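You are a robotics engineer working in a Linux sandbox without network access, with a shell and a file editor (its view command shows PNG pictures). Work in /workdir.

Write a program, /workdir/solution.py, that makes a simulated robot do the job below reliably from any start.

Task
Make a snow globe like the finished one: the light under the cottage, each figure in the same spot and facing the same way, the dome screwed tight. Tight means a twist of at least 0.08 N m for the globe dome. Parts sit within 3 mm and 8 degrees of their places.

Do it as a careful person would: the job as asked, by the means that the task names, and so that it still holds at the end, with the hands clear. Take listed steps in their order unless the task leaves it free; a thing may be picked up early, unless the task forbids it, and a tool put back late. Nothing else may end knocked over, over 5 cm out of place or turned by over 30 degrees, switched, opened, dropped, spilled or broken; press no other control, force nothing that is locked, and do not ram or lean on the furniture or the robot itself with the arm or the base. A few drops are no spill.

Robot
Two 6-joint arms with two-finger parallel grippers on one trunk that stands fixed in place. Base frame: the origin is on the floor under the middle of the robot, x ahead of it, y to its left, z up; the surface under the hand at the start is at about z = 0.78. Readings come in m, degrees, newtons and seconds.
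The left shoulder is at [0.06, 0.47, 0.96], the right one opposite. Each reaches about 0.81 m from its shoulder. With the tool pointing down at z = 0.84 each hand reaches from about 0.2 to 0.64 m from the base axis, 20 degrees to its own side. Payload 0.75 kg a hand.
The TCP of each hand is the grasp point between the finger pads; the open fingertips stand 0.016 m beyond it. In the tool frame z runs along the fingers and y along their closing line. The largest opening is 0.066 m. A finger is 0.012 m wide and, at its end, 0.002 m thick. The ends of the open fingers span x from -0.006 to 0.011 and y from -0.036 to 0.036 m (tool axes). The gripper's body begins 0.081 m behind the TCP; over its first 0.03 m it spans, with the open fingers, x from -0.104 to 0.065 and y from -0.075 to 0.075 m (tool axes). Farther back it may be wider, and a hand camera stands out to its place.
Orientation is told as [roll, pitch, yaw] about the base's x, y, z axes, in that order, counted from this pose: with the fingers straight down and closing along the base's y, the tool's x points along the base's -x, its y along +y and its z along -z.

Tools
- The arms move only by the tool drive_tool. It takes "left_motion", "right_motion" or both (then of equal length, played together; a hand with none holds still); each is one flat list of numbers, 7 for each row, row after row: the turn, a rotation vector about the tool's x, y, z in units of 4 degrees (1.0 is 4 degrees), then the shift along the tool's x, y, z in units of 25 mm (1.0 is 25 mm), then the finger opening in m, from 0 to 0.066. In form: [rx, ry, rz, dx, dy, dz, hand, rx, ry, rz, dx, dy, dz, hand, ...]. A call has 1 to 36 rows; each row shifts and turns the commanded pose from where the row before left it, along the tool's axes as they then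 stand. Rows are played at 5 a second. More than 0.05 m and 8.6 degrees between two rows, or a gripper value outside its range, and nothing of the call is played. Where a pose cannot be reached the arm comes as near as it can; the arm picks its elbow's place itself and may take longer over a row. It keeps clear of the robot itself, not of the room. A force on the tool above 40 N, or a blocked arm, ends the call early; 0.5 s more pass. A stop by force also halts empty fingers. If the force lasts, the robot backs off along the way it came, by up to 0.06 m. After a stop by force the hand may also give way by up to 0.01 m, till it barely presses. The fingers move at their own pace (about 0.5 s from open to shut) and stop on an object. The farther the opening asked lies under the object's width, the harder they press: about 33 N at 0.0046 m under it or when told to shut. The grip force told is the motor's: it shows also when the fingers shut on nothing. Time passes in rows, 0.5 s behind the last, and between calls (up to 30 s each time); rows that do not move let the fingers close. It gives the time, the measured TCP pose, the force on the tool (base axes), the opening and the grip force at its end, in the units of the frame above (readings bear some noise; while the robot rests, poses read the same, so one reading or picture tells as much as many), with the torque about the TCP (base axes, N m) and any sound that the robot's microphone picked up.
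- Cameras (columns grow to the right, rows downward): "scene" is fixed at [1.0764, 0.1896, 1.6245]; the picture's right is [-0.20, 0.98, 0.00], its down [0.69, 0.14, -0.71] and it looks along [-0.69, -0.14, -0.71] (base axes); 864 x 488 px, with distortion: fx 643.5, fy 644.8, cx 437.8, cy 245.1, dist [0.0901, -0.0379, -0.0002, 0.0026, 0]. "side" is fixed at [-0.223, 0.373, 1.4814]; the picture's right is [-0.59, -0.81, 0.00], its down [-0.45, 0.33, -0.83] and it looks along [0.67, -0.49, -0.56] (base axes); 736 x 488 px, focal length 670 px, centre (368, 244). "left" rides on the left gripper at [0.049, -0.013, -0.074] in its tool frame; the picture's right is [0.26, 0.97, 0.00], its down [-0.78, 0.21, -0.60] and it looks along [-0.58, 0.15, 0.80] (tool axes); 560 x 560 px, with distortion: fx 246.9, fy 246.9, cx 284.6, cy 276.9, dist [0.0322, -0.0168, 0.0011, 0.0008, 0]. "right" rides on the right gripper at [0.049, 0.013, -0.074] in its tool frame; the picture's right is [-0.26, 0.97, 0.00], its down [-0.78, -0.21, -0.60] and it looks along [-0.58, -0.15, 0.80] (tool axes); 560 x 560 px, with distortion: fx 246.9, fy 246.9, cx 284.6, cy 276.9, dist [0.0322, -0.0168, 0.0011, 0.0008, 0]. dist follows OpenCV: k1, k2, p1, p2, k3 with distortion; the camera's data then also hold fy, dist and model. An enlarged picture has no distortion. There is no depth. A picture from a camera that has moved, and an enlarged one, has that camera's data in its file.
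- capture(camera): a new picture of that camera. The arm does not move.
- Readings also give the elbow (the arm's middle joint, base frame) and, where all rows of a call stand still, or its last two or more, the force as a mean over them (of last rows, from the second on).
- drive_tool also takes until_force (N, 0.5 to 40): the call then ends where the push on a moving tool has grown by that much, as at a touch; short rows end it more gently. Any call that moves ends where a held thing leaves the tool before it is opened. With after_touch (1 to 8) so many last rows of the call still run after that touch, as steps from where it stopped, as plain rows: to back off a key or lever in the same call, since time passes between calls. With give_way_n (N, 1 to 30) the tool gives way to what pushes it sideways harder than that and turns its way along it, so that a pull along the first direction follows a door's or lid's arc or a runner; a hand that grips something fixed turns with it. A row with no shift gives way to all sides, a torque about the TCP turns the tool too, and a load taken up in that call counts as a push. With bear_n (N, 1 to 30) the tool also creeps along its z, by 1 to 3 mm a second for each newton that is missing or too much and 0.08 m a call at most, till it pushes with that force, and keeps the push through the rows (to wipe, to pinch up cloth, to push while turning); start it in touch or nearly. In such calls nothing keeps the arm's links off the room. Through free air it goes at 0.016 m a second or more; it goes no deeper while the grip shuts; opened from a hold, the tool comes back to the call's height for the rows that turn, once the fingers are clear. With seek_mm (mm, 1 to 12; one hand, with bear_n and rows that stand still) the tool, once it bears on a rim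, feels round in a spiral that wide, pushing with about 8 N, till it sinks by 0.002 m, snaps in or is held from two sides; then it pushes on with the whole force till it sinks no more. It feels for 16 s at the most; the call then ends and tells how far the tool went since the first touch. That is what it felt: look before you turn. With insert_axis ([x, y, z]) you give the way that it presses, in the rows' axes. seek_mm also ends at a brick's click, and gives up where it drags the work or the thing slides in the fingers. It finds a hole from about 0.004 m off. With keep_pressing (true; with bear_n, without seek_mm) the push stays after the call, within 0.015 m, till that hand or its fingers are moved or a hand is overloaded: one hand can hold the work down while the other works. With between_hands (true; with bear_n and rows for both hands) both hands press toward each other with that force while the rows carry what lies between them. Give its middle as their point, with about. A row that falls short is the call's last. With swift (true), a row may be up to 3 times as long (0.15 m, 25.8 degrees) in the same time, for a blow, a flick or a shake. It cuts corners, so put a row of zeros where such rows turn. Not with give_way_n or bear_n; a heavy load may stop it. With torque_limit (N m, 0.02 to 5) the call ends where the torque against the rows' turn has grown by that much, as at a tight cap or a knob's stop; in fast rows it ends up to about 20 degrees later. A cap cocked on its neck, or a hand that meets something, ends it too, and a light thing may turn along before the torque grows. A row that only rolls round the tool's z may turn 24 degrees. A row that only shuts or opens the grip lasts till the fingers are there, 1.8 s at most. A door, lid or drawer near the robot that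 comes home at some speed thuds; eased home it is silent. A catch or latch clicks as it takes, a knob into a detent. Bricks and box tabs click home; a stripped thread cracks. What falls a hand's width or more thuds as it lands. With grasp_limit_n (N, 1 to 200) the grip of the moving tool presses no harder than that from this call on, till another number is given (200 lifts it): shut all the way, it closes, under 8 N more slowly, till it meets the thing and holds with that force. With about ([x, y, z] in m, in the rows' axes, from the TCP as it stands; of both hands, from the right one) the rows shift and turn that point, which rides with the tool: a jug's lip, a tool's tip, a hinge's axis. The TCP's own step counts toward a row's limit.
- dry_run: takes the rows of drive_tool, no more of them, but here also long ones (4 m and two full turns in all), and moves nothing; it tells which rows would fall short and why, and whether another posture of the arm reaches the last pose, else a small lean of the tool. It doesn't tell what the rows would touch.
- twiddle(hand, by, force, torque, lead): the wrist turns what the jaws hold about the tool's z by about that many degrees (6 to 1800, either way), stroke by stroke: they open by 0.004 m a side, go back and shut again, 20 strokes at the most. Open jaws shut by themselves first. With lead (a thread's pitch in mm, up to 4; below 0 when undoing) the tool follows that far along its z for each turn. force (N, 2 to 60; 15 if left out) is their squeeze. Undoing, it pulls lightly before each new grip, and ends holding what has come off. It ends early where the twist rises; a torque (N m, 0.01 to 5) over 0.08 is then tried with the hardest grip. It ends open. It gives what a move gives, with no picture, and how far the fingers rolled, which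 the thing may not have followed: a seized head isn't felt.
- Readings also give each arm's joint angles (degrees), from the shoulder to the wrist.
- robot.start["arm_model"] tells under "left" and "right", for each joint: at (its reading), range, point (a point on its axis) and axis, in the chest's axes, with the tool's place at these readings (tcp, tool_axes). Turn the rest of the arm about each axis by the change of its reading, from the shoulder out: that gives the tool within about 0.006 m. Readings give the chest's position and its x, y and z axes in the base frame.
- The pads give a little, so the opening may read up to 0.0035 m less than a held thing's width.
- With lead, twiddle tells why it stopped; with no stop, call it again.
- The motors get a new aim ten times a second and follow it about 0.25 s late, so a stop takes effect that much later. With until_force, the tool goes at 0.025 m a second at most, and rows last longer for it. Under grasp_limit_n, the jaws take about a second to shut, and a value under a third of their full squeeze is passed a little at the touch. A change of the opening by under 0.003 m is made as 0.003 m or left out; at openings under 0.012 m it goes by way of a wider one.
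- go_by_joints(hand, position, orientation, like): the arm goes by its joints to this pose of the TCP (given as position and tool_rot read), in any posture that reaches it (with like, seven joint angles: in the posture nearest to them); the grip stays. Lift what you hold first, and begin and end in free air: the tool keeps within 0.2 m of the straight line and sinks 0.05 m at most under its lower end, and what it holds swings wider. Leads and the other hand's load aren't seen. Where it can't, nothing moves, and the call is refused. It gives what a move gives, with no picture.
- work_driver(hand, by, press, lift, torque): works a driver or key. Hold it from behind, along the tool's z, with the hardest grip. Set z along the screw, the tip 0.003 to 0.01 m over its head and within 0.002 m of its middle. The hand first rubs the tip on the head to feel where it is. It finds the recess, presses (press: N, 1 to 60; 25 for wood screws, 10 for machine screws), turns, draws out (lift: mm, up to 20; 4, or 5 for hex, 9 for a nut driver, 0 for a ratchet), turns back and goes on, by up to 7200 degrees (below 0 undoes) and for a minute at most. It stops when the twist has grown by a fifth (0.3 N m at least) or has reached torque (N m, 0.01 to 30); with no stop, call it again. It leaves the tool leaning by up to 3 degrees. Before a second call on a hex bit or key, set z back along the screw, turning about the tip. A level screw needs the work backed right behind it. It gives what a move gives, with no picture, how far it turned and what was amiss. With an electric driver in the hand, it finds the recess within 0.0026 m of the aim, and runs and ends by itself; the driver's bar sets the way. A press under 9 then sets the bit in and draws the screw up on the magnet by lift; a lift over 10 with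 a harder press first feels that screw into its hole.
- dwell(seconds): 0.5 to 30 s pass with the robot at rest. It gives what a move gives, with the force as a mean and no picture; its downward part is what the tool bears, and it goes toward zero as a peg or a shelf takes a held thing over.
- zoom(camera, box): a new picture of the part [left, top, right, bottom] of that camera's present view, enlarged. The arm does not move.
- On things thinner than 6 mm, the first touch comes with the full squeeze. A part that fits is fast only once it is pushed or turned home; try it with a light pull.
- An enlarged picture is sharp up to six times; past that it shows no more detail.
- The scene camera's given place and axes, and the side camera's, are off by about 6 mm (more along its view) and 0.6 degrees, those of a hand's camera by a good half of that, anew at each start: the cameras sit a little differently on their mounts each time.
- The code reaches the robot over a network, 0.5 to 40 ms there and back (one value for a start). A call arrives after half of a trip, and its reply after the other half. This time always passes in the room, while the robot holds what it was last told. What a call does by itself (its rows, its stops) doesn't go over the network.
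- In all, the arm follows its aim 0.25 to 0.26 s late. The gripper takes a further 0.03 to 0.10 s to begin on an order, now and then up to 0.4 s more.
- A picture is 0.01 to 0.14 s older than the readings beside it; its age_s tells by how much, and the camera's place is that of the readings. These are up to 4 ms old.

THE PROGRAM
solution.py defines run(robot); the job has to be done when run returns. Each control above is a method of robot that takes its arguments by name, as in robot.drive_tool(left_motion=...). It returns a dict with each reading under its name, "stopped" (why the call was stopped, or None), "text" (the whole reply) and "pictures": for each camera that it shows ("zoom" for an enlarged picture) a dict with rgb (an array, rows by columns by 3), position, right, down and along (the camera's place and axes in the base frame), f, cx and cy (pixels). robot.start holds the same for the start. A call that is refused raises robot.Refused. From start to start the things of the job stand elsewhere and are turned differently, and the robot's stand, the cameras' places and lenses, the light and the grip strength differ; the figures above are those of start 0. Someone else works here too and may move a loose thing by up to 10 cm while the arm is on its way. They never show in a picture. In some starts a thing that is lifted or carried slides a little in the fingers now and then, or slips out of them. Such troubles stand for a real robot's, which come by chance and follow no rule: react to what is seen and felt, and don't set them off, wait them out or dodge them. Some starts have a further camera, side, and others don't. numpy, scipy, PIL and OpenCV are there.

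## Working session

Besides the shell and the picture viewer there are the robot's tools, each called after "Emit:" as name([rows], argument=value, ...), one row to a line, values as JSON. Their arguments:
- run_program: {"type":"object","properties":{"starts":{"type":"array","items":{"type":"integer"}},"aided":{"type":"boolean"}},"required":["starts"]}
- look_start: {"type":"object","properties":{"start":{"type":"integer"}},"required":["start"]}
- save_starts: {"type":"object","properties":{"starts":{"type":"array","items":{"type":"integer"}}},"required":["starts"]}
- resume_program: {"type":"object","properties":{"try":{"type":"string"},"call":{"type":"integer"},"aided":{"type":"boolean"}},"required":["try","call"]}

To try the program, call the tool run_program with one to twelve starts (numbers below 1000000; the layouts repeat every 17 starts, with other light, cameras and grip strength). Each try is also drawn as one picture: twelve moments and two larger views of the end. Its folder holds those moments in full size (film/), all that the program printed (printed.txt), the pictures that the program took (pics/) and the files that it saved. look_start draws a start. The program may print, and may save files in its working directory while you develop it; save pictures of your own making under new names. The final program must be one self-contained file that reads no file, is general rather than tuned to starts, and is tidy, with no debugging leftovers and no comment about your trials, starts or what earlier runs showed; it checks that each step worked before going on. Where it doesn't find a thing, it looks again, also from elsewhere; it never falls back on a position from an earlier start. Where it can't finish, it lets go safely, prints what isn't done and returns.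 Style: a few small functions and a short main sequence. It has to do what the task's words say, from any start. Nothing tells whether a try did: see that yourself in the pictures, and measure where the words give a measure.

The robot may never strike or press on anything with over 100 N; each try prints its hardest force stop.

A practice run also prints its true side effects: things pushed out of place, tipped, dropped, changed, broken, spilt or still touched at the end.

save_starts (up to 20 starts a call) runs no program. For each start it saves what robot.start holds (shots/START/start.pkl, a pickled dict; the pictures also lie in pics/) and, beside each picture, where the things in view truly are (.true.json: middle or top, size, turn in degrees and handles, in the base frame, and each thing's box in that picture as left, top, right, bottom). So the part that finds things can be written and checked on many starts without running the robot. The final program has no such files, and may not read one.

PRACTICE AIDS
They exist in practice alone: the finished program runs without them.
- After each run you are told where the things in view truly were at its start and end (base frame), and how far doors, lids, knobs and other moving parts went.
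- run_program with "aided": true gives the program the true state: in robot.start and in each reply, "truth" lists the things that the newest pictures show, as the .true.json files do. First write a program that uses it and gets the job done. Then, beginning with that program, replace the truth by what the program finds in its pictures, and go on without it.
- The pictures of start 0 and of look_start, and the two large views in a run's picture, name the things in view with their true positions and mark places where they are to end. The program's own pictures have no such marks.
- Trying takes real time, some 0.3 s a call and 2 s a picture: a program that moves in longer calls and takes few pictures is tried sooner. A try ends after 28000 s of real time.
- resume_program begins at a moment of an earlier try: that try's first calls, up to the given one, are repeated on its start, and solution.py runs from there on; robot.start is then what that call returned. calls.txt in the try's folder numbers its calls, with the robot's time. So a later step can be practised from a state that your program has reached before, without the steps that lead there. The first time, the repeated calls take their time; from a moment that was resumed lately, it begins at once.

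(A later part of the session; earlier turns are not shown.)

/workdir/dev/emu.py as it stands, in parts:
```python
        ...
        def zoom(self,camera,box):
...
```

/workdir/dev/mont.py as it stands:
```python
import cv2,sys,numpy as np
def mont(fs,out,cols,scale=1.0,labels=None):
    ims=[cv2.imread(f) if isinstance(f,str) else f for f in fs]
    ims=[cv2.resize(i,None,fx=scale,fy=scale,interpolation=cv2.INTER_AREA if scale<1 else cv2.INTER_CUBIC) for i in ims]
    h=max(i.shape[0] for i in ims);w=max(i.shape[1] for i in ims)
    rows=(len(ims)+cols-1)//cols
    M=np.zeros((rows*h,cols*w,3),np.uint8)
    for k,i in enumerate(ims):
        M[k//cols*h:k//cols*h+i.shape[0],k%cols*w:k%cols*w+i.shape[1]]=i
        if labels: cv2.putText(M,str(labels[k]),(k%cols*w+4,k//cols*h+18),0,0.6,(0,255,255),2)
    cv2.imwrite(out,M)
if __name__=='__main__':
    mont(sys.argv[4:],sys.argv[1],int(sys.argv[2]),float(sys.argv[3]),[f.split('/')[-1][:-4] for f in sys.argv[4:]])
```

```bash
cd /workdir; wc -l src/*; cat src/h_main.py; cat src/g_skills.py
```

```text
  190 src/a_geom.py
  202 src/b_view.py
   34 src/c_kin.py
  158 src/d_arm.py
  180 src/e_plan.py
  224 src/f_bench.py
  290 src/g_skills.py
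   80 src/h_main.py
 1358 total


# ---------------------------------------------------------------- the job

STEPS = ["light", "cottage", "deer", "small fir", "lantern", "tall fir", "dome", "screwing"]


def bring(bench, name):
    """Pick a part up and take it to its place, or one step nearer to it. An arm that is not ready is only calibrated."""
    move = plan(bench.arms, bench.room(name), name, bench.things[name], bench.seat(name), bench.failed[name])
    if move is None:
        bench.lose(name, "cannot be brought to its place by either hand")
    spin = inv(bench.seat(name)) @ move.goal
    try:
        if not move.arm.ready:
            prepare(bench, move.arm)
        elif name != "dome" or not dome_is_on(bench, move):
            pick(bench, name, move)
            if move.final:
                insert(bench, move.arm, bench.seat(name) @ spin)
            else:
                set_down(bench, move.arm, move.goal)
    except Trouble:
        bench.failed[name].append(move)
        move.arm.ready = False
        recover(bench, move.arm)
        raise


def unload(bench, arm, retry):
    """Get rid of a part that is still held after trouble: into its place if that is to be tried again, else onto the table."""
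    room = bench.room()
    seat = easiest(arm, room, [bench.seat(arm.load)]) if retry and "plinth" in bench.things else None
    spot = easiest(arm, room, relays(room, arm.load)) if seat is None else None
    try:
        if seat is not None:
            insert(bench, arm, seat)
        elif spot is not None:
            set_down(bench, arm, spot)
    except Trouble:
        recover(bench, arm)
        raise


def advance(bench, step, attempt):
    """Look how things stand, and do what comes next for this step."""
    survey(bench)
    holder = next((arm for arm in bench.arms if arm.load), None)
    name = "dome" if step == "screwing" else step
    if holder:
        unload(bench, holder, attempt % 3 > 0)
    elif name not in bench.things or "plinth" not in bench.things:
        raise Trouble(f"the {name} or the plinth is nowhere to be seen")
    elif step == "screwing":
        screw(bench)
    else:
        bring(bench, name)


def run(robot):
    bench = Bench(robot)
    for step in STEPS:
        for attempt in range(24):
            try:
                advance(bench, step, attempt)
            except Trouble as trouble:
                print("Trying again:", trouble)
            if step in bench.done:
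                break
        else:
            break
    try:
        for arm in bench.arms:
            if arm.load:
                unload(bench, arm, False)
        bench.park()
    except Trouble as trouble:
        print(trouble)
    missing = [step for step in STEPS if step not in bench.done]
    print("Not done: " + ", ".join(missing) if missing else "The snow globe is finished.")


# ---------------------------------------------------------------- close looks

def sight(bench, arm, name, reach, spread=(5, 5, 2, 0.8, 0.8, 4), nudges=np.zeros((1, 6))):
    """Fit a resting thing in the hand's camera, and bring the arm's reckoning into line with it."""
    shape, grain, T = bench.shapes[name], KINDS[name].grain, bench.things[name]
    view = arm.look(place(T, shape.corners), reach + 4 * MM)
    others, fits = arm.screens() + bench.screens(name, T, view.eye), []
    for nudge in nudges:
        poses = [spun(name, nudged(T, nudge), a) for a in ((0, -4, 4, -8, 8) if reach > 10 * MM else [0])]
        found = match(view, shape, poses, grid(reach, min(grain, reach / 4)), grain, others)[1]
        fits.append(refine(view, shape, found, spread, 1.4 * grain, others))
    found, share = max(fits, key=lambda fit: support(view, shape, fit[0], others))
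    through_glass = name == "plinth" and (arm.load == "dome" or bench.covered())
    if share < (0.17 if through_glass else 0.25):
        if reach < 20 * MM:
            return sight(bench, arm, name, 20 * MM, spread)
        bench.lose(name, "is not where it was")
    if arm.load:
        check_hold(arm, (shape, found))
    camera, found = inv(arm.tool) @ view.frame, faced(name, view, found)
    if name in ("plinth", "board") and share > 0.45 and arm.load != "dome":     # the dome may tip the plinth
        found = arm.calibrate(found)
    slip = (T - found)[:3, 3] * [1, 1, 0]
    if norm(slip) < 15 * MM or not arm.ready:
        arm.shoulder += slip
        found = pose(slip) @ found
    bench.things[name] = found
    view.frame = arm.tool @ camera
    if T[:3, 0] @ found[:3, 0] < 0:
        raise Trouble(f"the {name} faces the other way")
    return view


def likeliest(view, shape, expected, starts, spread, others, pivot=None):
    """The best of the fits from these poses, with a liking for those that lie near the expected one."""
    fits = [refine(view, shape, T, spread, 1.5 * MM, others, pivot) for T in starts]
    moved = lambda T: norm(place(T, shape.corners) - place(expected, shape.corners), axis=1).max()
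    return max(fits, key=lambda fit: support(view, shape, fit[0], others) * max(1 - 30 * moved(fit[0]), 0.85))


def check_hold(arm, *nearby):
    """Fit the held part anew, in the tool's frame, as it may have slid or turned between the pads."""
    shape, T, pad, spread = SHAPES[arm.load], arm.held, pose(np.array([3, 0, 11]) * MM), (2, 2, 2, 3, 3, 3)
    view = arm.look(place(arm.tool @ T, shape.corners), 14 * MM)
    others = [(fingers(arm.gap), pose())] + [(other, inv(arm.tool) @ U) for other, U in nearby]
    view.frame = inv(arm.tool) @ view.frame
    if arm.load == "deer" and arm.gap < 12 * MM:        # its flat sides lie against the pads
        T, spread = nudged(T, np.r_[0, 0, 0, np.cross(T[:3, 1], Y) / T[1, 1]]), (2, 2, 2, 0.05, 3, 0.05)
    swung = lambda swings: np.array([pad @ turn(swing, 1) @ inv(pad) @ T for swing in swings])
    slid = [match(view, shape, poses, grid(10 * MM, MM, X, Z), MM, others)[1]
            for poses in np.split(swung(box([0], range(-16, 17, 4), [0])), 3)]
    ray = unit(place(T, shape.middle) - view.eye)
    starts = [pose(d * MM * ray) @ U for U in (T, *slid) for d in (0, -3, 3)]
    if arm.load == "dome":                              # a slight swing takes its ring a long way
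        starts += list(swung(grid(3.6, 1.2)))
    found, share = likeliest(view, shape, T, starts, spread, others, pad[:3, 3])
    if share < 0.15:
        raise Trouble(f"the {arm.load} is not seen between the fingers")
    arm.held = found


def check_seat(bench, arm, name):
    """See whether a part sits in its place; if so, count it in and lift the hand away."""
    expected = lambda: raised(bench.seat(name), THREAD * (name == "dome"))
    bench.things[name] = expected()
    view, seat = sight(bench, arm, "plinth", 6 * MM), expected()
    others = arm.screens() + [(bench.shapes["plinth"], bench.things["plinth"])]
    starts = [raised(seat, height * MM) for height in (0, 2, 4, 8)]
    T, share = likeliest(view, SHAPES[name], seat, starts, (0.5, 0.5, 0.5, 0.7, 0.7, 2), others)
    bench.things[name] = faced(name, view, T)
    off = inv(seat) @ bench.things[name]
    straight = angle(off[:3, 2], Z) < 5 and (name in ROUND or angle(off[:3, 0], X) < 6)
    if share < 0.22:
        del bench.things[name]
    elif straight and max(norm(off[:2, 3]), off[2, 3]) < 2.4 * MM:
        bench.take_in(name)
        arm.glide(raised(arm.tool, RISE - 20 * MM))
    return name in bench.done


def dome_is_on(bench, move):
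    """Whether the dome lies on its thread already, where it cannot be lifted without the plinth."""
    if norm((move.start - bench.seat("dome"))[:2, 3]) > 15 * MM:
        return False
    move.arm.opening = WIDEST
    travel(move.arm, bench.room(), raised(move.start @ move.grasp, 30 * MM))
    sight(bench, move.arm, "plinth", 25 * MM)
    return check_seat(bench, move.arm, "dome")


def prepare(bench, arm):
    """Calibrate an arm's camera and joints over a big, flat thing."""
    name = "board" if "board" in bench.things and (arm.side == "left" or "dome" in bench.done) else "plinth"
    centre = place(bench.things[name], SHAPES[name].middle)
    tools = np.array([tool_pose(centre, heading(centre - arm.shoulder), lean) @ pose([0.01, 0, -distance])
                      for distance in (0.15, 0.18, 0.22) for lean in range(12, 50, 4)])
    cost = strain(arm, bench.room(), tools, WIDEST, [0]) + 0.1 * np.arange(len(tools))
    travel(arm, bench.room(), tools[cost.argmin()])
    arm.find_fingers()
    arm.doubt = DOUBT.copy()
    slants = box([0], [0], (-0.008, 0.008))[:, None] @ np.eye(3, 6) + grid(0.06, 0.06) @ np.eye(3, 6, 3)
    sight(bench, arm, name, 50 * MM, (15, 15, 15, 5, 5, 5), slants.reshape(-1, 6))
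    sight(bench, arm, name, 8 * MM, (5, 5, 5, 2, 2, 4))
    arm.ready = True


# ---------------------------------------------------------------- moving parts

SQUEEZE = 30


def hover(bench, arm, T):
    travel(arm, bench.room(), raised(T, RISE + 20 * MM * (arm.load == "dome")))


def find_window(bench, move):
    """Look at the cottage from one side after another until a long wall shows which way it faces."""
    for yaw in (0, 55, -55, 90, -90):
        tool = spun("cottage", bench.things["cottage"], yaw) @ move.grasp
        if np.isfinite(strain(move.arm, bench.room(), tool[None], WIDEST, [1])[0]):
            hover(bench, move.arm, tool)
            view = sight(bench, move.arm, "cottage", 22 * MM)
            if facing(view, bench.things["cottage"]) is not None:
                return


def pick(bench, name, move):
    """Take a part with the planned grasp and lift it."""
    arm = move.arm
    target = lambda height: raised(bench.things[name], height) @ move.grasp
    bench.things[name] = move.start
    arm.opening = min(move.width + 30 * MM, WIDEST)
    if name == "cottage":
        find_window(bench, move)
    hover(bench, arm, target(0))
    sight(bench, arm, name, 22 * MM)
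    arm.opening = move.width + PLAY
    arm.glide(target(RISE))
    arm.alight(target(15 * MM), 2 * MM, tries=2)
    sight(bench, arm, name, 4 * MM)
    arm.alight(target(0), MM, tries=4, hop=5 * MM)
    arm.grip(0, grasp_limit_n=SQUEEZE)
    T = bench.things.pop(name)
    if not -5 * MM < arm.gap - move.width < 3 * MM:
        raise Trouble(f"the fingers did not close on the {name}")
    arm.load, arm.held = name, inv(arm.tool) @ T
    arm.glide(raised(arm.tool, 14 * MM), pace=0.08)
    arm.glide(raised(arm.tool, RISE - 14 * MM), pace=0.3)


def let_go(arm, by=PLAY + MM):
    """Open the fingers a little and lift them clear."""
    arm.relax()
    arm.load = None
    arm.grip(arm.gap + by)
    arm.glide(raised(arm.tool, 20 * MM), pace=0.2)


def set_down(bench, arm, goal):
    """Stand or lay the held part on the table."""
    target = lambda height: raised(goal, height) @ inv(arm.held)
    hover(bench, arm, target(0))
    arm.alight(target(14 * MM), 2 * MM, tries=2)
    check_hold(arm)
    arm.alight(target(6 * MM), 2 * MM, tries=1)
    arm.glide(target(-5 * MM), pace=0.05)
    bench.things[arm.load] = goal
    let_go(arm)
    arm.glide(raised(arm.tool, RISE - 20 * MM))


def peck(bench, arm, target):
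    """Bring the held part down on its place, again and again until it goes in."""
    rim, floor = RIMS.get(arm.load, 9.5) * MM, THREAD * (arm.load == "dome")
    off = lambda held=None: (arm.tool @ (arm.held if held is None else held) - bench.seat(arm.load))[:3, 3]
    drift, room, upright = np.zeros(3), bench.room(), arm.held[:3, 2]
    for count in range(14):
        unpushed = arm.held
        if room.clearance(*arm_balls(arm, target(0)[None], arm.gap), 0)[0] < -6 or angle(unpushed[:3, 2], upright) > 20:
            raise Trouble(f"the {arm.load} has turned too far between the fingers")
        aside = turn(Z, 137 * count)[:3, 0] * max(count - 3, 0) ** 0.5 * 0.5 * MM
        arm.alight(pose(aside - drift) @ target(rim + 3 * MM), 0.8 * MM, tries=5, hop=4 * MM)
        arm.glide(raised(arm.tool, rim - 7 * MM - off()[2]), pace=0.08)
        sight(bench, arm, "plinth", 4 * MM)
        drift[:2] += 0.25 * (off() - aside)[:2].clip(-2 * MM, 2 * MM)
        if norm(off()[:2]) < 1.5 * MM or off()[2] < rim - 2 * MM:
            arm.glide(raised(arm.tool, floor - 5 * MM - off()[2]), pace=0.08)
            sight(bench, arm, "plinth", 4 * MM)
            deep_enough = floor + (rim - floor) * min(0.5 + 0.1 * count, 0.75)
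            if max(off()[2], off(unpushed)[2]) < deep_enough and norm(off()[:2]) < 3 * MM + floor:
                return
        arm.alight(raised(arm.tool, rim + 6 * MM - off()[2]), 2 * MM, tries=1)
        sight(bench, arm, "plinth", 4 * MM)
    raise Trouble(f"the {arm.load} does not go into its place")


def insert(bench, arm, goal):
    """Put the held part into its place on the plinth."""
    name, spin = arm.load, inv(bench.seat(arm.load)) @ goal
    target = lambda height: raised(bench.seat(name), height) @ spin @ inv(arm.held)
    hover(bench, arm, target(0))
    sight(bench, arm, "plinth", 25 * MM)
    for height in (90, 45, RIMS.get(name, 9.5) + 6)[name != "dome":]:
        arm.alight(target(height * MM), 1.5 * MM, tries=2)
        sight(bench, arm, "plinth", 4 * MM)
    peck(bench, arm, target)
    if name == "light":
        let_go(arm, 5 * MM)                             # opened wider, the tips would jam in the cottage's recess
    else:
        let_go(arm)
    arm.grip(arm.opening + 20 * MM * (name in RIMS))
    if not check_seat(bench, arm, name):
        raise Trouble(f"the {name} does not sit in its place")


def recover(bench, arm):
    """After trouble, get the hand clear, with what it holds if that is still there."""
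    if arm.load is None or arm.gap < 3 * MM or "left the tool" in (arm.reply["stopped"] or ""):
        arm.load = None
        arm.grip(arm.opening or arm.gap + PLAY)
    arm.glide(raised(arm.tool, np.clip(TABLE + 0.26 - arm.tool[2, 3], 0, RISE)), pace=0.3)


# ---------------------------------------------------------------- screwing the dome

TWIST_STEP, PRESS = 12, 16 * MM      # degrees between two readings of the twist; how far below the dome the hand aims


def stroke(bench):
    """The arm, the grasp on the dome's knob and the range of yaws that give the longest turn."""
    room, foot, options = bench.room("dome"), bench.things["dome"][:3, 3], []
    for arm, lean in itertools.product(bench.arms, (0, 4, 8, 12, 18, 24, 32)):
        grasp = grasp_pose(0, 127, 0, lean, across=0)
        yaws = heading(foot - arm.shoulder) + np.arange(150, -151, -TWIST_STEP)
        tools = np.array([pose(foot) @ turn(Z, yaw) @ grasp for yaw in yaws])
        yaws = yaws[np.isfinite(strain(arm, room, tools, 42 * MM, (0, 0.2)))]
        yaws = max(np.split(yaws, np.flatnonzero(np.diff(yaws) < -1.5 * TWIST_STEP) + 1), key=len)
        if len(yaws) > 3:
            options.append((min(len(yaws), 12) - lean / 2 + len(yaws) / 100, arm, grasp, yaws))
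    if not options:
        raise Trouble("neither hand can turn the dome")
    return max(options, key=first)[1:]


def twist(arm, poses, twists):
    """Turn the dome through the poses, pressing on it so that the plinth stays put.
    Ends early, with True, where the twist has risen well beyond the thread's friction."""
    arm.grip(0, grasp_limit_n=SQUEEZE)
    if abs(arm.gap - 25 * MM) > 4 * MM:
        raise Trouble("the fingers did not close on the dome's knob")
    path = inverse(arm.shoulder, poses)[0]
    path += arm.press(PRESS) - path[0]
    for step in zip(path, path[1:]):
        arm.follow(step)
        twists.append(-arm.tool[:3, 2] @ arm.reply[arm.side + "_torque"] / -arm.tool[2, 2])
        rise = np.array(twists[-4:]) - max(np.median([0.07] * 9 + twists), 0.07)
        if rise[-1] > 0.24 or (len(rise) == 4 and rise.min() > 0.1):
            return True
    return False


def screw(bench):
    """Turn the dome in strokes until two in a row find it tight, and see that it has gone all the way down."""
    arm, grasp, yaws = stroke(bench)
    if not arm.ready:
        prepare(bench, arm)
    target = lambda yaw, above=0: pose(bench.things["dome"][:3, 3] + above * Z) @ turn(Z, yaw) @ grasp
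    twists, tight = [], 0
    try:
        arm.opening = 50 * MM
        travel(arm, bench.room(), target(yaws[0], 30 * MM))
        sight(bench, arm, "dome", 25 * MM)
        while tight < 2 and len(twists) * TWIST_STEP < 900:
            arm.alight(target(yaws[0]), 1.2 * MM, tries=3)
            sight(bench, arm, "dome", 5 * MM)
            arm.alight(target(yaws[0]), 1.2 * MM, tries=2)
            poses = np.array([target(yaw, PITCH * (yaw - yaws[0]) / 360) for yaw in yaws])
            tight = tight + 1 if twist(arm, poses, twists) else 0
            arm.relax()
            arm.grip(50 * MM)
            here = heading((arm.tool @ inv(grasp) @ turn(Z, -yaws.mean()))[:, 0]) + yaws.mean()
            arm.glide(*[target(yaw, 2 * MM) for yaw in yaws[::-1] if yaw > here - TWIST_STEP], pace=1)
            sight(bench, arm, "dome", 12 * MM)
    finally:
        recover(bench, arm)
    if tight < 2 or (bench.things["dome"] - bench.seat("dome"))[2, 3] > 4 * MM:
        raise Trouble("the dome is not screwed down tight")
    bench.done.append("screwing")
```

```bash
cd /workdir; awk '$1>=550 && $1<=615' runs/056_start305/calls.txt | cut -c1-220 | head -80; P=runs/056_start305/pics; python3 dev/mont.py dev/m1.png 5 0.45 $P/566_zoom.png $P/570_zoom.png $P/574_zoom.png $P/578_zoom.png $P/586_zoom.png $P/589_zoom.png $P/598_zoom.png $P/601_zoom.png $P/607_zoom.png $P/608_zoom.png
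```

```text
550 922.3 s drive_tool
551 922.3 s zoom
552 922.7 s zoom
553 928.1 s drive_tool
554 928.1 s zoom
555 928.5 s zoom
556 932.9 s drive_tool
557 934.6 s drive_tool
558 936.8 s drive_tool
559 938.1 s drive_tool
560 938.1 s zoom
561 938.5 s zoom
562 942.2 s drive_tool
563 947.6 s drive_tool
564 947.6 s capture
565 947.6 s zoom
566 947.6 s zoom
567 947.7 s zoom
568 947.7 s zoom
569 947.7 s zoom
570 947.7 s zoom
571 947.7 s zoom
572 948.5 s zoom
573 956.4 s drive_tool
574 956.4 s zoom
575 960.4 s drive_tool
576 963.3 s drive_tool
577 963.3 s zoom
578 966.5 s drive_tool
579 967.9 s drive_tool
580 969.4 s drive_tool
581 970.5 s drive_tool
582 971.6 s drive_tool
583 972.7 s drive_tool
584 973.8 s drive_tool
585 974.9 s drive_tool
586 976.0 s drive_tool
587 977.1 s drive_tool
588 978.2 s drive_tool
589 979.4 s drive_tool
590 980.5 s drive_tool
591 981.6 s drive_tool
592 982.7 s drive_tool
593 983.8 s drive_tool
594 984.9 s drive_tool
595 986.0 s drive_tool
596 987.1 s drive_tool
597 988.2 s drive_tool
598 989.3 s drive_tool
599 990.4 s drive_tool
600 991.5 s drive_tool
601 992.7 s drive_tool
602 993.8 s drive_tool
603 994.9 s drive_tool
604 996.0 s drive_tool
605 997.1 s drive_tool
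606 997.8 s drive_tool
607 999.1 s drive_tool
608 1006.9 s drive_tool
609 1011.0 s drive_tool
610 1011.0 s zoom
611 1013.4 s drive_tool
612 1013.5 s zoom
613 1016.9 s drive_tool
614 1020.2 s drive_tool
615 1021.5 s drive_tool
```

```bash
cd /workdir; cat src/f_bench.py src/d_arm.py
```

```text
# ---------------------------------------------------------------- what is where

PARKED = {"left": np.array([10.0, -105, 105, 0, 75, 0]), "right": np.array([-15.0, -105, 105, 0, 75, 0])}


class Bench:
    """The two arms, and the shapes and poses of the things on the table."""

    def __init__(self, robot):
        self.robot = robot
        self.arms = [Arm(robot, side) for side in PARKED]
        self.shapes, self.things, self.done = dict(SHAPES), {}, []
        self.failed = collections.defaultdict(list)     # for each part, the moves that went wrong
        self.doubted = collections.defaultdict(list)    # for each thing, the poses in which it was thought to be, in vain

    def seat(self, name):
        return self.things["plinth"] @ pose(np.array(SEATS[name]) * MM)

    def covered(self):
        """Whether the dome lies on the plinth."""
        return {"dome", "plinth"} <= set(self.things) and norm((self.things["dome"] - self.seat("dome"))[:3, 3]) < 20 * MM

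    def lose(self, name, why):
        self.doubted[name].append(self.things.pop(name))
        raise Trouble(f"the {name} {why}")

    def take_in(self, name):
        """Count a part as seated; one that goes under the dome belongs to the plinth's shape from now on."""
        self.done.append(name)
        if name != "dome":
            pieces = [(colour, np.add(corners, SEATS[name])) for colour, corners in SHAPES[name].pieces]
            self.shapes["plinth"] = Shape(*self.shapes["plinth"].pieces, *pieces, spacing=1.5)
            self.things.pop(name, None)

    def room(self, without=None):
        things = {name: T for name, T in self.things.items() if name != without}
        domed = {"dome": 0, "sample": 25 * MM}
        return Room([(self.shapes[name], T) for name, T in things.items()]
                    + [(GLASS, T @ pose(domed[name] * Z)) for name, T in things.items() if name in domed], things.get("board"))

    def screens(self, name, T, eye):
        """The other things that may hide some of a thing at pose T from the eye."""
        ray, near = place(T, self.shapes[name].middle) - eye, []
        for other, U in self.things.items():
            to_other = place(U, self.shapes[other].middle) - eye
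            aside = to_other - ray * np.clip(to_other @ ray / (ray @ ray), 0, 1)
            if other != name and norm(aside) < self.shapes[name].radius + self.shapes[other].radius:
                near.append((self.shapes[other], U))
        return near

    def park(self):
        for arm in self.arms:
            if abs(arm.joints - PARKED[arm.side]).max() > 8:
                travel(arm, self.room(), forward(arm.shoulder, PARKED[arm.side]))


# ---------------------------------------------------------------- searching the table

AREA = np.dstack(np.broadcast_arrays(*np.ogrid[0.17:0.69:0.002, -0.66:0.42:0.002], TABLE))
BOARD_HOLES = np.array([(0, 35), (0, -35), (55, -35), (-55, 35)]) * MM


def patch(name):
    """The points of a thing that bear its telling colour."""
    shape, colour = SHAPES[name], KINDS[name].colour
    return shape.points[(shape.colours == colour) & (shape.points[:, 2] > 0.1 * (colour == "gold"))]


def blobs(view, name):
    """The points at which the thing's telling colour stands out, the strongest first."""
    spots, sigma = AREA + Z * patch(name)[:, 2].mean(), 0.7 * patch(name).std(0).mean() / (2 * MM)
    tint = view.sample(view.tint(KINDS[name].colour), spots)
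    near, wide = (cv2.GaussianBlur(tint, (0, 0), s) for s in (sigma, 3 * sigma))
    heat = near[..., 0] * norm(near - wide, axis=2).clip(max=1)
    peaks = (heat == cv2.dilate(heat, np.ones((9, 9)))) & (heat > 0.02)
    return spots[peaks][np.argsort(-heat[peaks])]


def ray_at(eye, point, z):
    return eye + (point - eye) * (z - eye[2]) / (point[..., 2:] - eye[2])


def settle(bench, name, T, eye):
    """Slide a thing along the line of sight onto what bears it."""
    corners = place(T, SHAPES[name].corners)
    foot = np.r_[corners[corners[:, 2] < corners[:, 2].min() + 2 * MM, :2].mean(0), corners[:, 2].min()]
    pegged = name not in RIMS and T[2, 2] > 0.9
    for base, rise, bears in (("plinth", 31.5 if name == "dome" else 36, lambda p: norm(p) < 48 * MM or "dome" in bench.done),
                              ("board", 6, lambda p: pegged and norm(BOARD_HOLES - p, axis=1).min() < 4.5 * MM),
                              ("board", 16, lambda p: (abs(p) < [0.083, 0.061]).all())):
        there = ray_at(eye, foot, TABLE + rise * MM)
        if name in SEATS and base in bench.things and bears(place(inv(bench.things[base]), there)[:2]):
            return pose(there - foot) @ T
    return pose(ray_at(eye, foot, TABLE) - foot) @ T


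def in_line(name, poses, eye, spot):
    """The poses, moved over the table until the thing's telling colour is in line with the spot."""
    marks = np.array(poses)[:, :3] @ np.r_[patch(name).mean(0), 1]
    return [pose(ray_at(eye, spot, mark[2]) - mark) @ T for T, mark in zip(poses, marks)]


def unexplained(bench, eye, spots):
    """Those of the spots whose colour does not come from a thing that is known already."""
    for name, T in bench.things.items():
        hides = lambda shape, U: shape.hides(place(inv(U), eye), place(inv(U), ray_at(eye, spots, spots[:, 2:] - 15 * MM)))
        hidden = hides(SHAPES[name], T) & (name != "board")
        if name == "sample":
            hidden |= hides(GLASS, raised(T, 25 * MM))
        if name == "plinth":
            hidden &= norm(ray_at(eye, spots, TABLE + 36 * MM) - T[:3, 3], axis=1) > 0.06
            for part in bench.done:
                hidden |= hides(SHAPES[part], bench.seat(part))
        spots = spots[~hidden]
    return spots


def taken(bench, name, T):
    """Whether another thing is known to stand just where this one would."""
    return any(norm((T - U)[:2, 3]) < 0.4 * min(SHAPES[name].radius, SHAPES[other].radius) and abs(T - U)[2, 3] < 20 * MM
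               for other, U in bench.things.items() if other != "board")


def apart(name, T, U):
    return norm((T - U)[:3] @ np.r_[SHAPES[name].middle, 1])


def examine(bench, name, view, poses, reach):
    """The share of a thing that is seen at its best fit near these poses, and that fit."""
    shape, grain = bench.shapes[name], KINDS[name].grain
    colours, T = match(view, shape, poses, grid(reach, 0.7 * grain), grain)
    T = settle(bench, name, T, view.eye)
    others = bench.screens(name, T, view.eye)
    T, share = refine(view, shape, T, (15, 15, 15, 0.5, 0.5, 6), 1.4 * grain, others)
    in_view = view.shows(shape.outline(T, view.eye, others)[0]).sum() / len(shape.outline(T, view.eye)[0])
    share = share * min(1.6 * in_view, 1) * min(colours / 0.35, 1) + 0.04 * (T[2, 2] > 0.9)
    T = settle(bench, name, T, view.eye)
    doubts = sum(apart(name, T, U) < 10 * MM for U in bench.doubted[name])
    return 0 if taken(bench, name, T) else share * 0.82 ** doubts, T


def stances(name):
    """The poses in which a thing may stand, and those in which it may lie."""
    return ([resting(name, np.zeros(2), TABLE, yaw=yaw) for yaw in KINDS[name].yaws],
            [resting(name, np.zeros(2), TABLE, way, yaw) for way in KINDS[name].lying for yaw in range(0, 360, 10)])


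def suspects(bench, name, view):
    """The few places in a wide view where a thing may be, the likeliest first."""
    shape, reach = bench.shapes[name], 1.2 * patch(name).std(0).max() + 8 * MM
    step, fits, places = max(1.4 * KINDS[name].grain, reach / 10), [], []
    view.tints.clear()
    spots = unexplained(bench, view.eye, blobs(view, name))[:6 if name in ("plinth", "board") else 30]
    for poses in filter(None, stances(name)):
        rough = [match(view, shape, in_line(name, poses[::2], view.eye, spot), grid(reach, step), step) for spot in spots]
        fits += [examine(bench, name, view, [spun(name, T, a) for a in (0, -5, 5, -10, 10)], 1.5 * step)
                 for _, T in sorted(rough, key=first)[-6:]]
        if any(share > 0.55 for share, _ in fits):
            break
    for share, T in sorted(fits, key=first, reverse=True):
        if share > 0.2 and all(apart(name, T, U) > shape.radius / 4 for U in places):
            places.append(T)
    return places[:4]


def find(bench, name, view, look):
    """Search a wide view for a thing, and take the place that enlarged pictures bear out best."""
    shape, best, found = bench.shapes[name], 0, None
    reach = max(4 * KINDS[name].grain, shape.radius / 4)
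    for T in suspects(bench, name, view):
        close, spot = look(place(T, shape.corners), reach + 14 * MM), place(T, patch(name).mean(0))
        groups = [in_line(name, poses[k:k + 6], view.eye, spot) for poses in stances(name) for k in range(0, len(poses), 6)]
        share, T = max((examine(bench, name, close, group, reach) for group in [[T], *groups]), key=first)
        if share > max(best, KINDS[name].least + 0.08 * (T[2, 2] < 0.9)):
            best, found = share, faced(name, close, T)
        if best > KINDS[name].least + 0.25:
            break
    return found


def viewpoints(bench):
    """Wide views of the table, each with its way to enlarge: the scene camera's, then the hands' from several places."""
    scene = View(bench.robot.start["pictures"]["scene"])
    zoom = lambda points, margin: enlarged(bench.robot, "scene", scene, points, margin)
    tiles = [tile[::5, ::5].reshape(-1, 3) for strip in np.array_split(AREA, 2) for tile in np.array_split(strip, 3, 1)]
    pictures = [zoom(np.vstack(tiles), 1.0)] + [zoom(tile, 30 * MM) for tile in tiles]
    yield pasted(pictures, scene.size, 2.2), lambda points, margin: View(zoom(points, margin))
    for arm, ys in zip(bench.arms, [(0.2, 0.05), (-0.15, -0.35)]):
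        for y in ys if not arm.load else ():
            spot = np.array([0.36, y, 1.03])
            travel(arm, bench.room(), tool_pose(spot, heading(spot - arm.shoulder), 30))
            yield arm.look(spot[None], 1.0), arm.look
        bench.park()


def survey(bench):
    """Bring the places of all things up to date. Once the dome is on, it stands for the whole globe."""
    bench.park()
    view = View(bench.robot.capture(camera="scene")["pictures"]["scene"])
    loose = ["dome"] if "dome" in bench.done else [name for name in KINDS if name not in bench.done]
    wanted = [name for name in loose if name not in (arm.load for arm in bench.arms) and not still_there(bench, name, view)]
    before = {name: bench.things.pop(name) for name in wanted if name in bench.things}
    for view, look in viewpoints(bench) if wanted else ():
        for name in wanted:
            T = None if name in bench.things else find(bench, name, view, look)
            if T is not None:
                moved = name not in before or apart(name, T, before[name]) > 4 * MM
                bench.things[name] = T if moved else before[name]
        if all(name in bench.things for name in wanted):
            break
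    if "dome" in bench.done and "dome" in bench.things:
        bench.things.setdefault("plinth", pose(TABLE * Z))[:2, 3] = bench.things["dome"][:2, 3]


def still_there(bench, name, view):
    """Whether a thing is seen where it was last; a plinth is judged by the dome if that covers it."""
    if name not in bench.things:
        return False
    if name == "plinth" and bench.covered():
        name = "dome"
    T, grain = bench.things[name], 1.4 * KINDS[name].grain
    return match(view, bench.shapes[name], [T], grid(4 * MM, MM), grain, bench.screens(name, T, view.eye))[0] > 0.36


# ---------------------------------------------------------------- one arm

class Trouble(Exception):
    """A step did not work out."""


LAG = np.array([[-0.12, -1.6, -0.7, -0.25, -0.4, -0.2],     # command minus reading of a joint that turns down
                [0.12, 0.6, 0.45, 0.2, 0.25, 0.2]])          # and of one that turns up, in degrees
DOUBT = np.diag([1.0, 0.7, 0.7, 2.5, 2.0, 1.5]) ** 2        # how far the joints' readings may be off
GIVE = np.array([1, 1, 1, 3, 3, 3])                         # how soft the joints are, one against another


class Arm:
    """Steers one arm by its joints, making up for their friction and for the errors of their readings."""

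    def __init__(self, robot, side):
        self.robot, self.side = robot, side
        chest = pose(robot.start["chest position"], np.transpose(robot.start["chest axes"]))
        self.base = place(chest, np.array(robot.start["arm_model"][side]["point"][1]))
        self.shoulder = self.base.copy()                        # where it is in the scene camera's reckoning
        self.offsets, self.doubt = np.zeros(6), DOUBT.copy()    # true minus read joint angles, and their covariance
        self.camera_shift = np.zeros(3)                         # true minus given place, in tool axes
        self.way = np.zeros(6, int)
        self.trim = np.zeros(3)                                 # how far beyond a pose it has to aim
        self.opening = WIDEST
        self.load, self.held = None, None                       # the part in the fingers and its pose in the tool's frame
        self.ready = False
        self.note(robot.start)
        self.aim = self.read.copy()
        self.lens = View(robot.start["pictures"][side])
        self.mount = inv(self.tool) @ self.lens.frame

    def note(self, reply):
        R = Rotation.from_euler("xyz", reply[self.side + "_tool_rot"], degrees=True).as_matrix()
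        self.read = inverse(self.base, pose(reply[self.side + "_position"], R) @ DOWN)[0]
        self.gap = reply[self.side + "_grip_width"]
        self.reply = reply

    @property
    def joints(self):
        return self.read + self.offsets

    @property
    def tool(self):
        return forward(self.shoulder, self.joints)

    def solve(self, T):
        """The joint angles for a pose, which is drawn in toward the shoulder if it lies too far off."""
        wrist = T[:3, 3] - HAND * T[:3, 2] - self.shoulder
        share = np.sqrt(max(SPAN ** 2 - wrist[2] ** 2, 0.01)) / norm(wrist[:2])
        return inverse(self.shoulder, pose(wrist * [1, 1, 0] * min(share - 1, 0)) @ T)[0]

    def screens(self):
        """What the hand hides from its camera."""
        return [(fingers(self.gap), self.tool)] + ([(SHAPES[self.load], self.tool @ self.held)] if self.load else [])

    def play(self, aims, pace=1.0, **options):
        """Lead the command through these joint angles; a stop by the robot raises Trouble."""
        rows = []
        for aim in aims:
            line = [forward(self.shoulder, q) for q in np.linspace(self.aim, aim, 9)]
            steps = np.array([step_to(a, b) for a, b in zip(line, line[1:])])
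            count = 8 * max(norm(steps[:, :3], axis=1).max() / 0.04, norm(steps[:, 3:], axis=1).max() / 0.14) / pace
            line = [forward(self.shoulder, q) for q in np.linspace(self.aim, aim, int(count) + 2)]
            for step in (inv(a) @ b for a, b in zip(line, line[1:])):
                rows.append([*np.degrees(rotvec(step)) / 4, *step[:3, 3] / 0.025, self.opening])
            self.aim = np.array(aim)
        for k in range(0, len(rows), 36):
            motion = {self.side + "_motion": np.ravel(rows[k:k + 36]).tolist()}
            self.note(self.robot.drive_tool(**motion, **options))
            if self.reply["stopped"] or "out of reach" in self.reply["text"]:
                self.aim = self.read.copy()
                raise Trouble(f"the {self.side} arm was stopped: {self.reply['stopped'] or 'out of reach'}")

    def follow(self, path, pace=1.0):
        """Go from the first of these true joint angles through the rest, taking up each joint's friction before it turns."""
        aims, here = [], path[0] - self.offsets
        for there in np.clip(path[1:], LIMITS[0] - 4, LIMITS[1] + 4) - self.offsets:
            self.way = np.where(abs(there - here) > 0.03, there > here, self.way).astype(int)
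            lag = LAG[self.way, range(6)]
            if abs(here + lag - (aims or [self.aim])[-1]).max() > 0.2:
                aims.append(here + lag)
            aims.append(there + lag)
            here = there
        self.play(aims + aims[-1:], pace)

    def glide(self, *stops, pace=0.4):
        """Go through these poses in straight lines."""
        start = pose(self.trim) @ self.tool
        path = [self.solve(start)]
        for T in stops:
            T = pose(self.trim) @ T
            step = step_to(start, T)
            shares = np.linspace(0, 1, int(norm(step[:3]) / 0.02) + 2)[1:]
            path += [self.solve(nudged(start, s * step)) for s in shares]
            start = T
        self.follow(path, pace)

    def alight(self, T, within, tries=5, hop=6 * MM):
        """Come down to a pose in free air, again and again until the tool, or its load's foot, rests near enough to it."""
        for _ in range(tries):
            self.glide(raised(T, hop), T, pace=0.15)
            miss = ((T - self.tool) @ (self.held if self.load else pose()))[:3, 3]
            self.trim = (self.trim + 0.6 * miss).clip(-7 * MM, np.array([7, 7, 14]) * MM)
            if norm(miss * [1, 1, 0.45]) < within:
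                return

    def press(self, depth):
        """Push straight down on what the tool rests on, as if to go this much deeper. Gives the joint angles aimed at."""
        here = self.solve(pose(self.trim) @ self.tool)
        lever = np.array([(self.tool - forward(self.shoulder, self.joints + e))[2, 3] for e in 0.1 * np.eye(6)]) / 0.1
        there = here + depth * GIVE * lever / (GIVE @ lever ** 2)
        self.follow([here, there], pace=0.2)
        return there

    def grip(self, opening, **options):
        self.opening = float(np.clip(opening, 0, WIDEST))
        self.play([self.aim] * 3, **options)

    def relax(self):
        """Stop pushing in any direction."""
        self.play([self.read + LAG.mean(0)])

    def look(self, points, margin):
        """A picture from the hand's camera, enlarged round the points."""
        camera = self.tool @ pose(self.camera_shift)
        self.lens.frame = camera @ self.mount
        view = View(enlarged(self.robot, self.side, self.lens, points, margin))
        view.frame = camera @ inv(forward(self.base, self.read)) @ view.frame
        return view

    def find_fingers(self):
        """Learn where the camera truly sits from how it sees the fingers."""
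        shots, fits = [], []
        for opening in (0.042, 0.054, WIDEST):
            self.grip(opening)
            view = self.look(self.tool[None, :3, 3], 0.055)
            view.frame = inv(self.tool) @ view.frame
            shots.append((view, fingers(self.gap, 1)))
        spread, (right, down, along) = (4, 4, 4, 0.3, 0.3, 0.3), view.frame[:3, :3].T
        for shot, distance in itertools.product(shots, np.arange(-15, 16, 2.5) * MM):
            T = match(*shot, [pose(distance * along)], grid(12 * MM, MM, right, down), MM)[1]
            fits.append(refine(*shot, T, spread, 2 * MM)[0])
        best = max(fits, key=lambda T: sum(support(*shot, T) for shot in shots))
        self.camera_shift -= np.median([refine(*shot, best, spread, MM)[0][:3, 3] for shot in shots], 0)

    def calibrate(self, T):
        """Learn the joints' offsets from a thing, seen at pose T, that truly stands level on the table."""
        own = inv(self.tool) @ T
        miss = lambda q: (forward(self.shoulder, q) @ own)[[0, 1, 2], [2, 2, 3]] - [0, 0, TABLE]
        H = np.array([miss(self.joints + 0.1 * e) - miss(self.joints) for e in np.eye(6)]).T / 0.1
        self.doubt += 0.1 ** 2 * np.eye(6)
        gain = self.doubt @ H.T @ inv(H @ self.doubt @ H.T + np.diag([0.005, 0.005, 0.5 * MM]) ** 2)
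        self.offsets -= gain @ miss(self.joints)
        self.doubt -= gain @ H @ self.doubt
        return self.tool @ own
```

View /workdir/dev/m1.png

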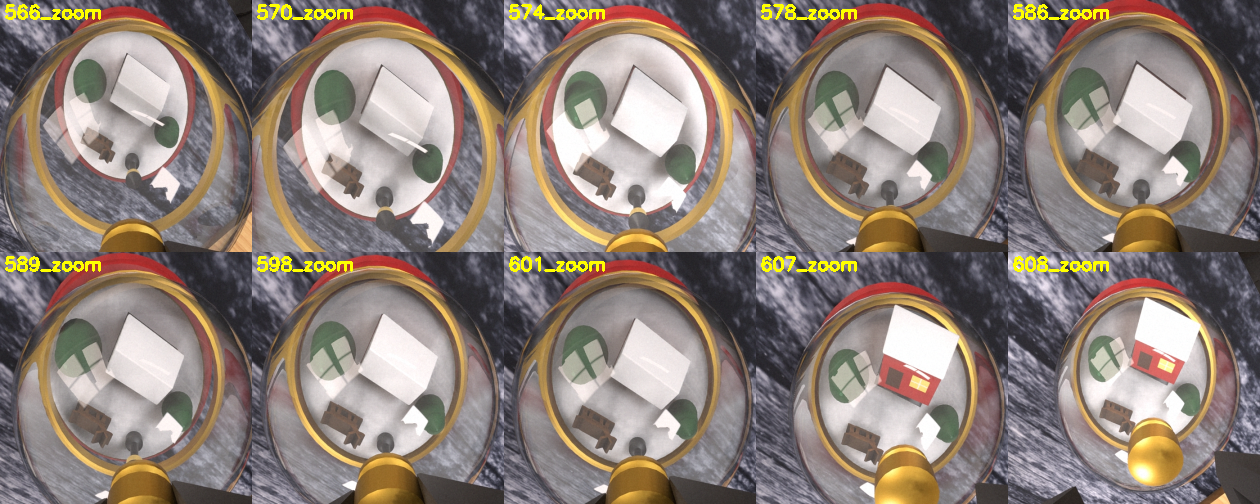

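```bash
cd /workdir; P=runs/056_start305/pics; python3 dev/mont.py dev/m1.png 3 0.8 $P/598_zoom.png $P/601_zoom.png $P/602_zoom.png $P/607_zoom.png $P/608_zoom.png $P/611_scene.png; cat $P/601_zoom.json; echo; cat $P/607_zoom.json; echo; grep -n "capture" runs/056_start305/calls.txt | tail; head -5 runs/056_start305/calls.txt; ls runs/056_start305/film; cat dev/res.sh
```

```text
{"position": [0.3014, -0.1011, 1.0187], "right": [-0.689, 0.7245, 0.0168], "down": [0.5351, 0.493, 0.6861], "along": [0.4888, 0.4818, -0.7273], "f": 574.3, "cx": 311.8, "cy": 640.7, "age_s": 0.046}
{"position": [0.3034, -0.0985, 1.0466], "right": [-0.6837, 0.7296, 0.0172], "down": [0.5429, 0.4928, 0.6801], "along": [0.4877, 0.4742, -0.7329], "f": 623.4, "cx": 317.9, "cy": 695.2, "age_s": 0.041}
197:197 318.9 s capture
217:217 347.3 s capture
238:238 381.6 s capture
258:258 409.8 s capture
315:315 501.9 s capture
361:361 572.8 s capture
407:407 642.8 s capture
450:450 704.7 s capture
509:509 818.5 s capture
564:564 947.6 s capture
1 3.2 s drive_tool
2 8.7 s drive_tool
3 8.7 s capture
4 8.8 s zoom
5 8.8 s zoom
00_0s.png
01_47s.png
02_104s.png
03_145s.png
04_209s.png
05_319s.png
06_433s.png
07_560s.png
08_643s.png
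09_747s.png
10_909s.png
11_1088s.png
#!/bin/bash
# res.sh folder call first [last]
cat > /workdir/solution.py <<F
import sys; sys.path.insert(0,'/workdir/dev')
import harness
run=harness.part('$1',$2,['$3','${4:-screwing}'])
F
```

View /workdir/dev/m1.png

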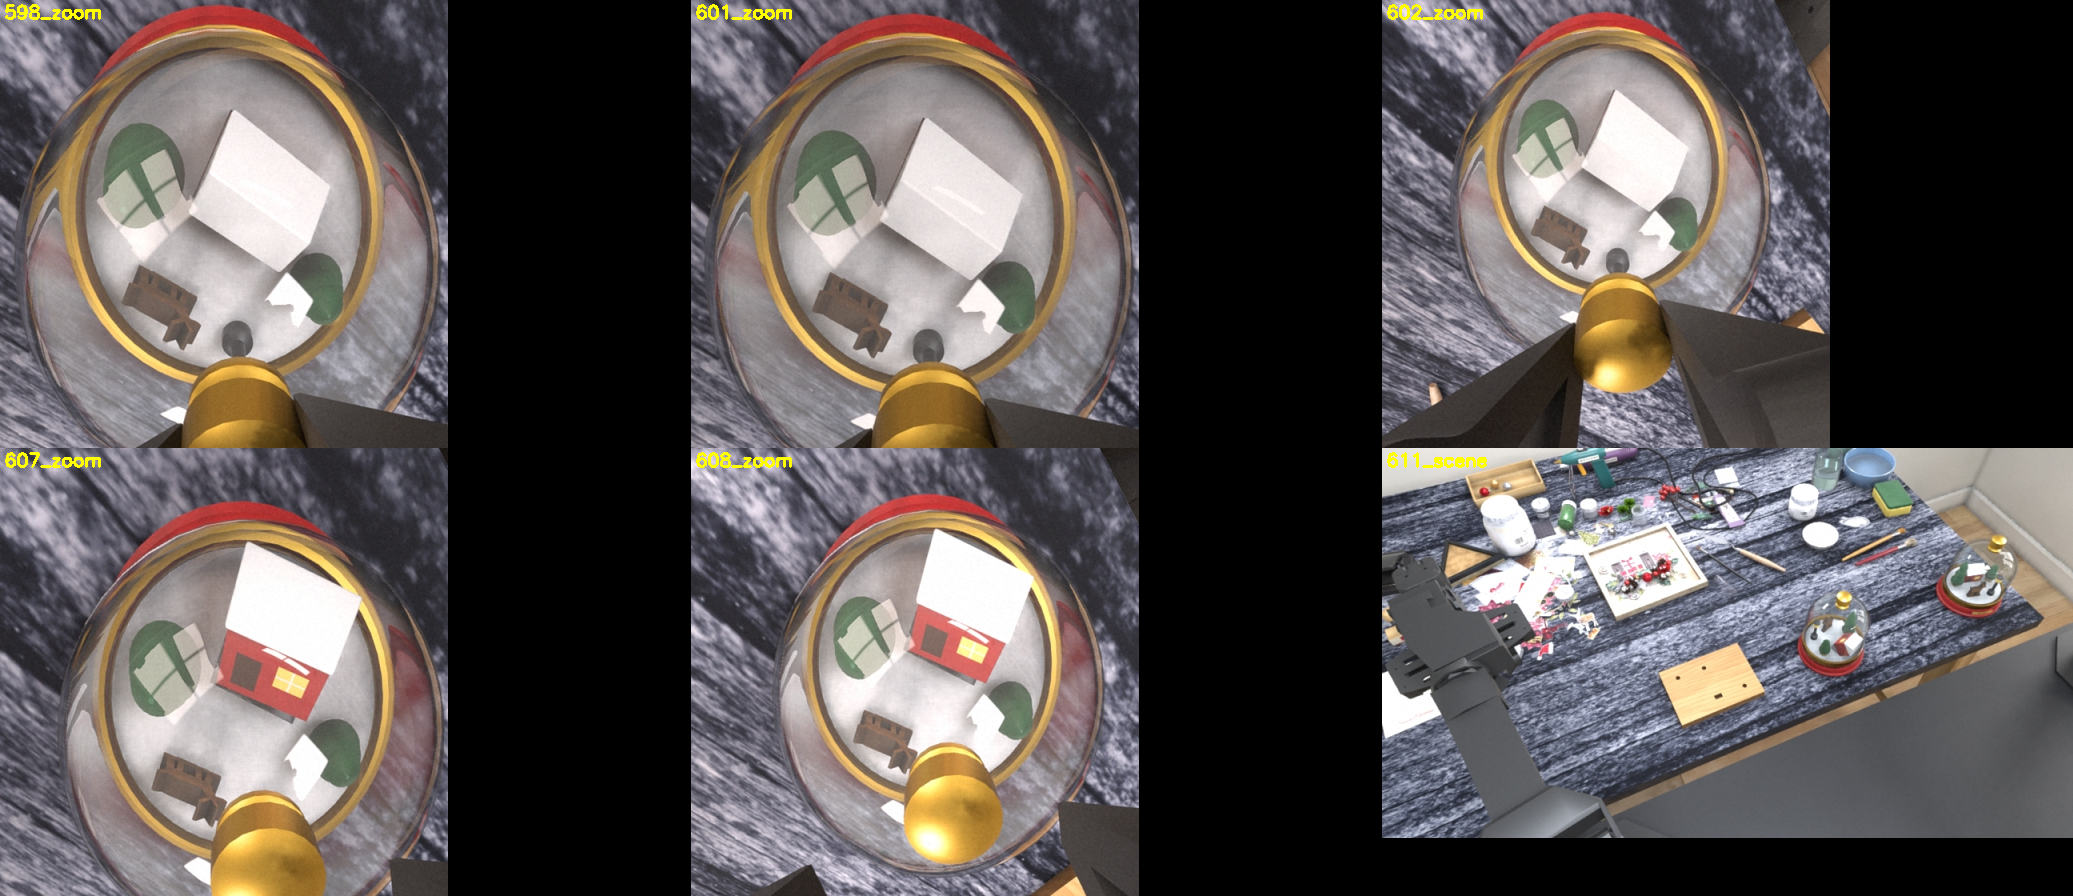

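```bash
cd /workdir; cat > solution.py <<'F'
import numpy as np, cv2
def run(robot):
    s = robot.start
    for k in s:
        if k.startswith("right_") or k in ("stopped", "time"):
            print(k, s[k])
    r = robot.zoom(camera="scene", box=[490, 150, 640, 300])
    cv2.imwrite("probe_scene.png", r["pictures"]["zoom"]["rgb"][..., ::-1])
    for t in r.get("truth", []):
        print(t)
    try:
        r = robot.capture(camera="side")
        cv2.imwrite("probe_side.png", r["pictures"]["side"]["rgb"][..., ::-1])
    except Exception as e:
        print(e)
    r = robot.capture(camera="right")
    cv2.imwrite("probe_right.png", r["pictures"]["right"]["rgb"][..., ::-1])
F
```

```text
(no output)
```

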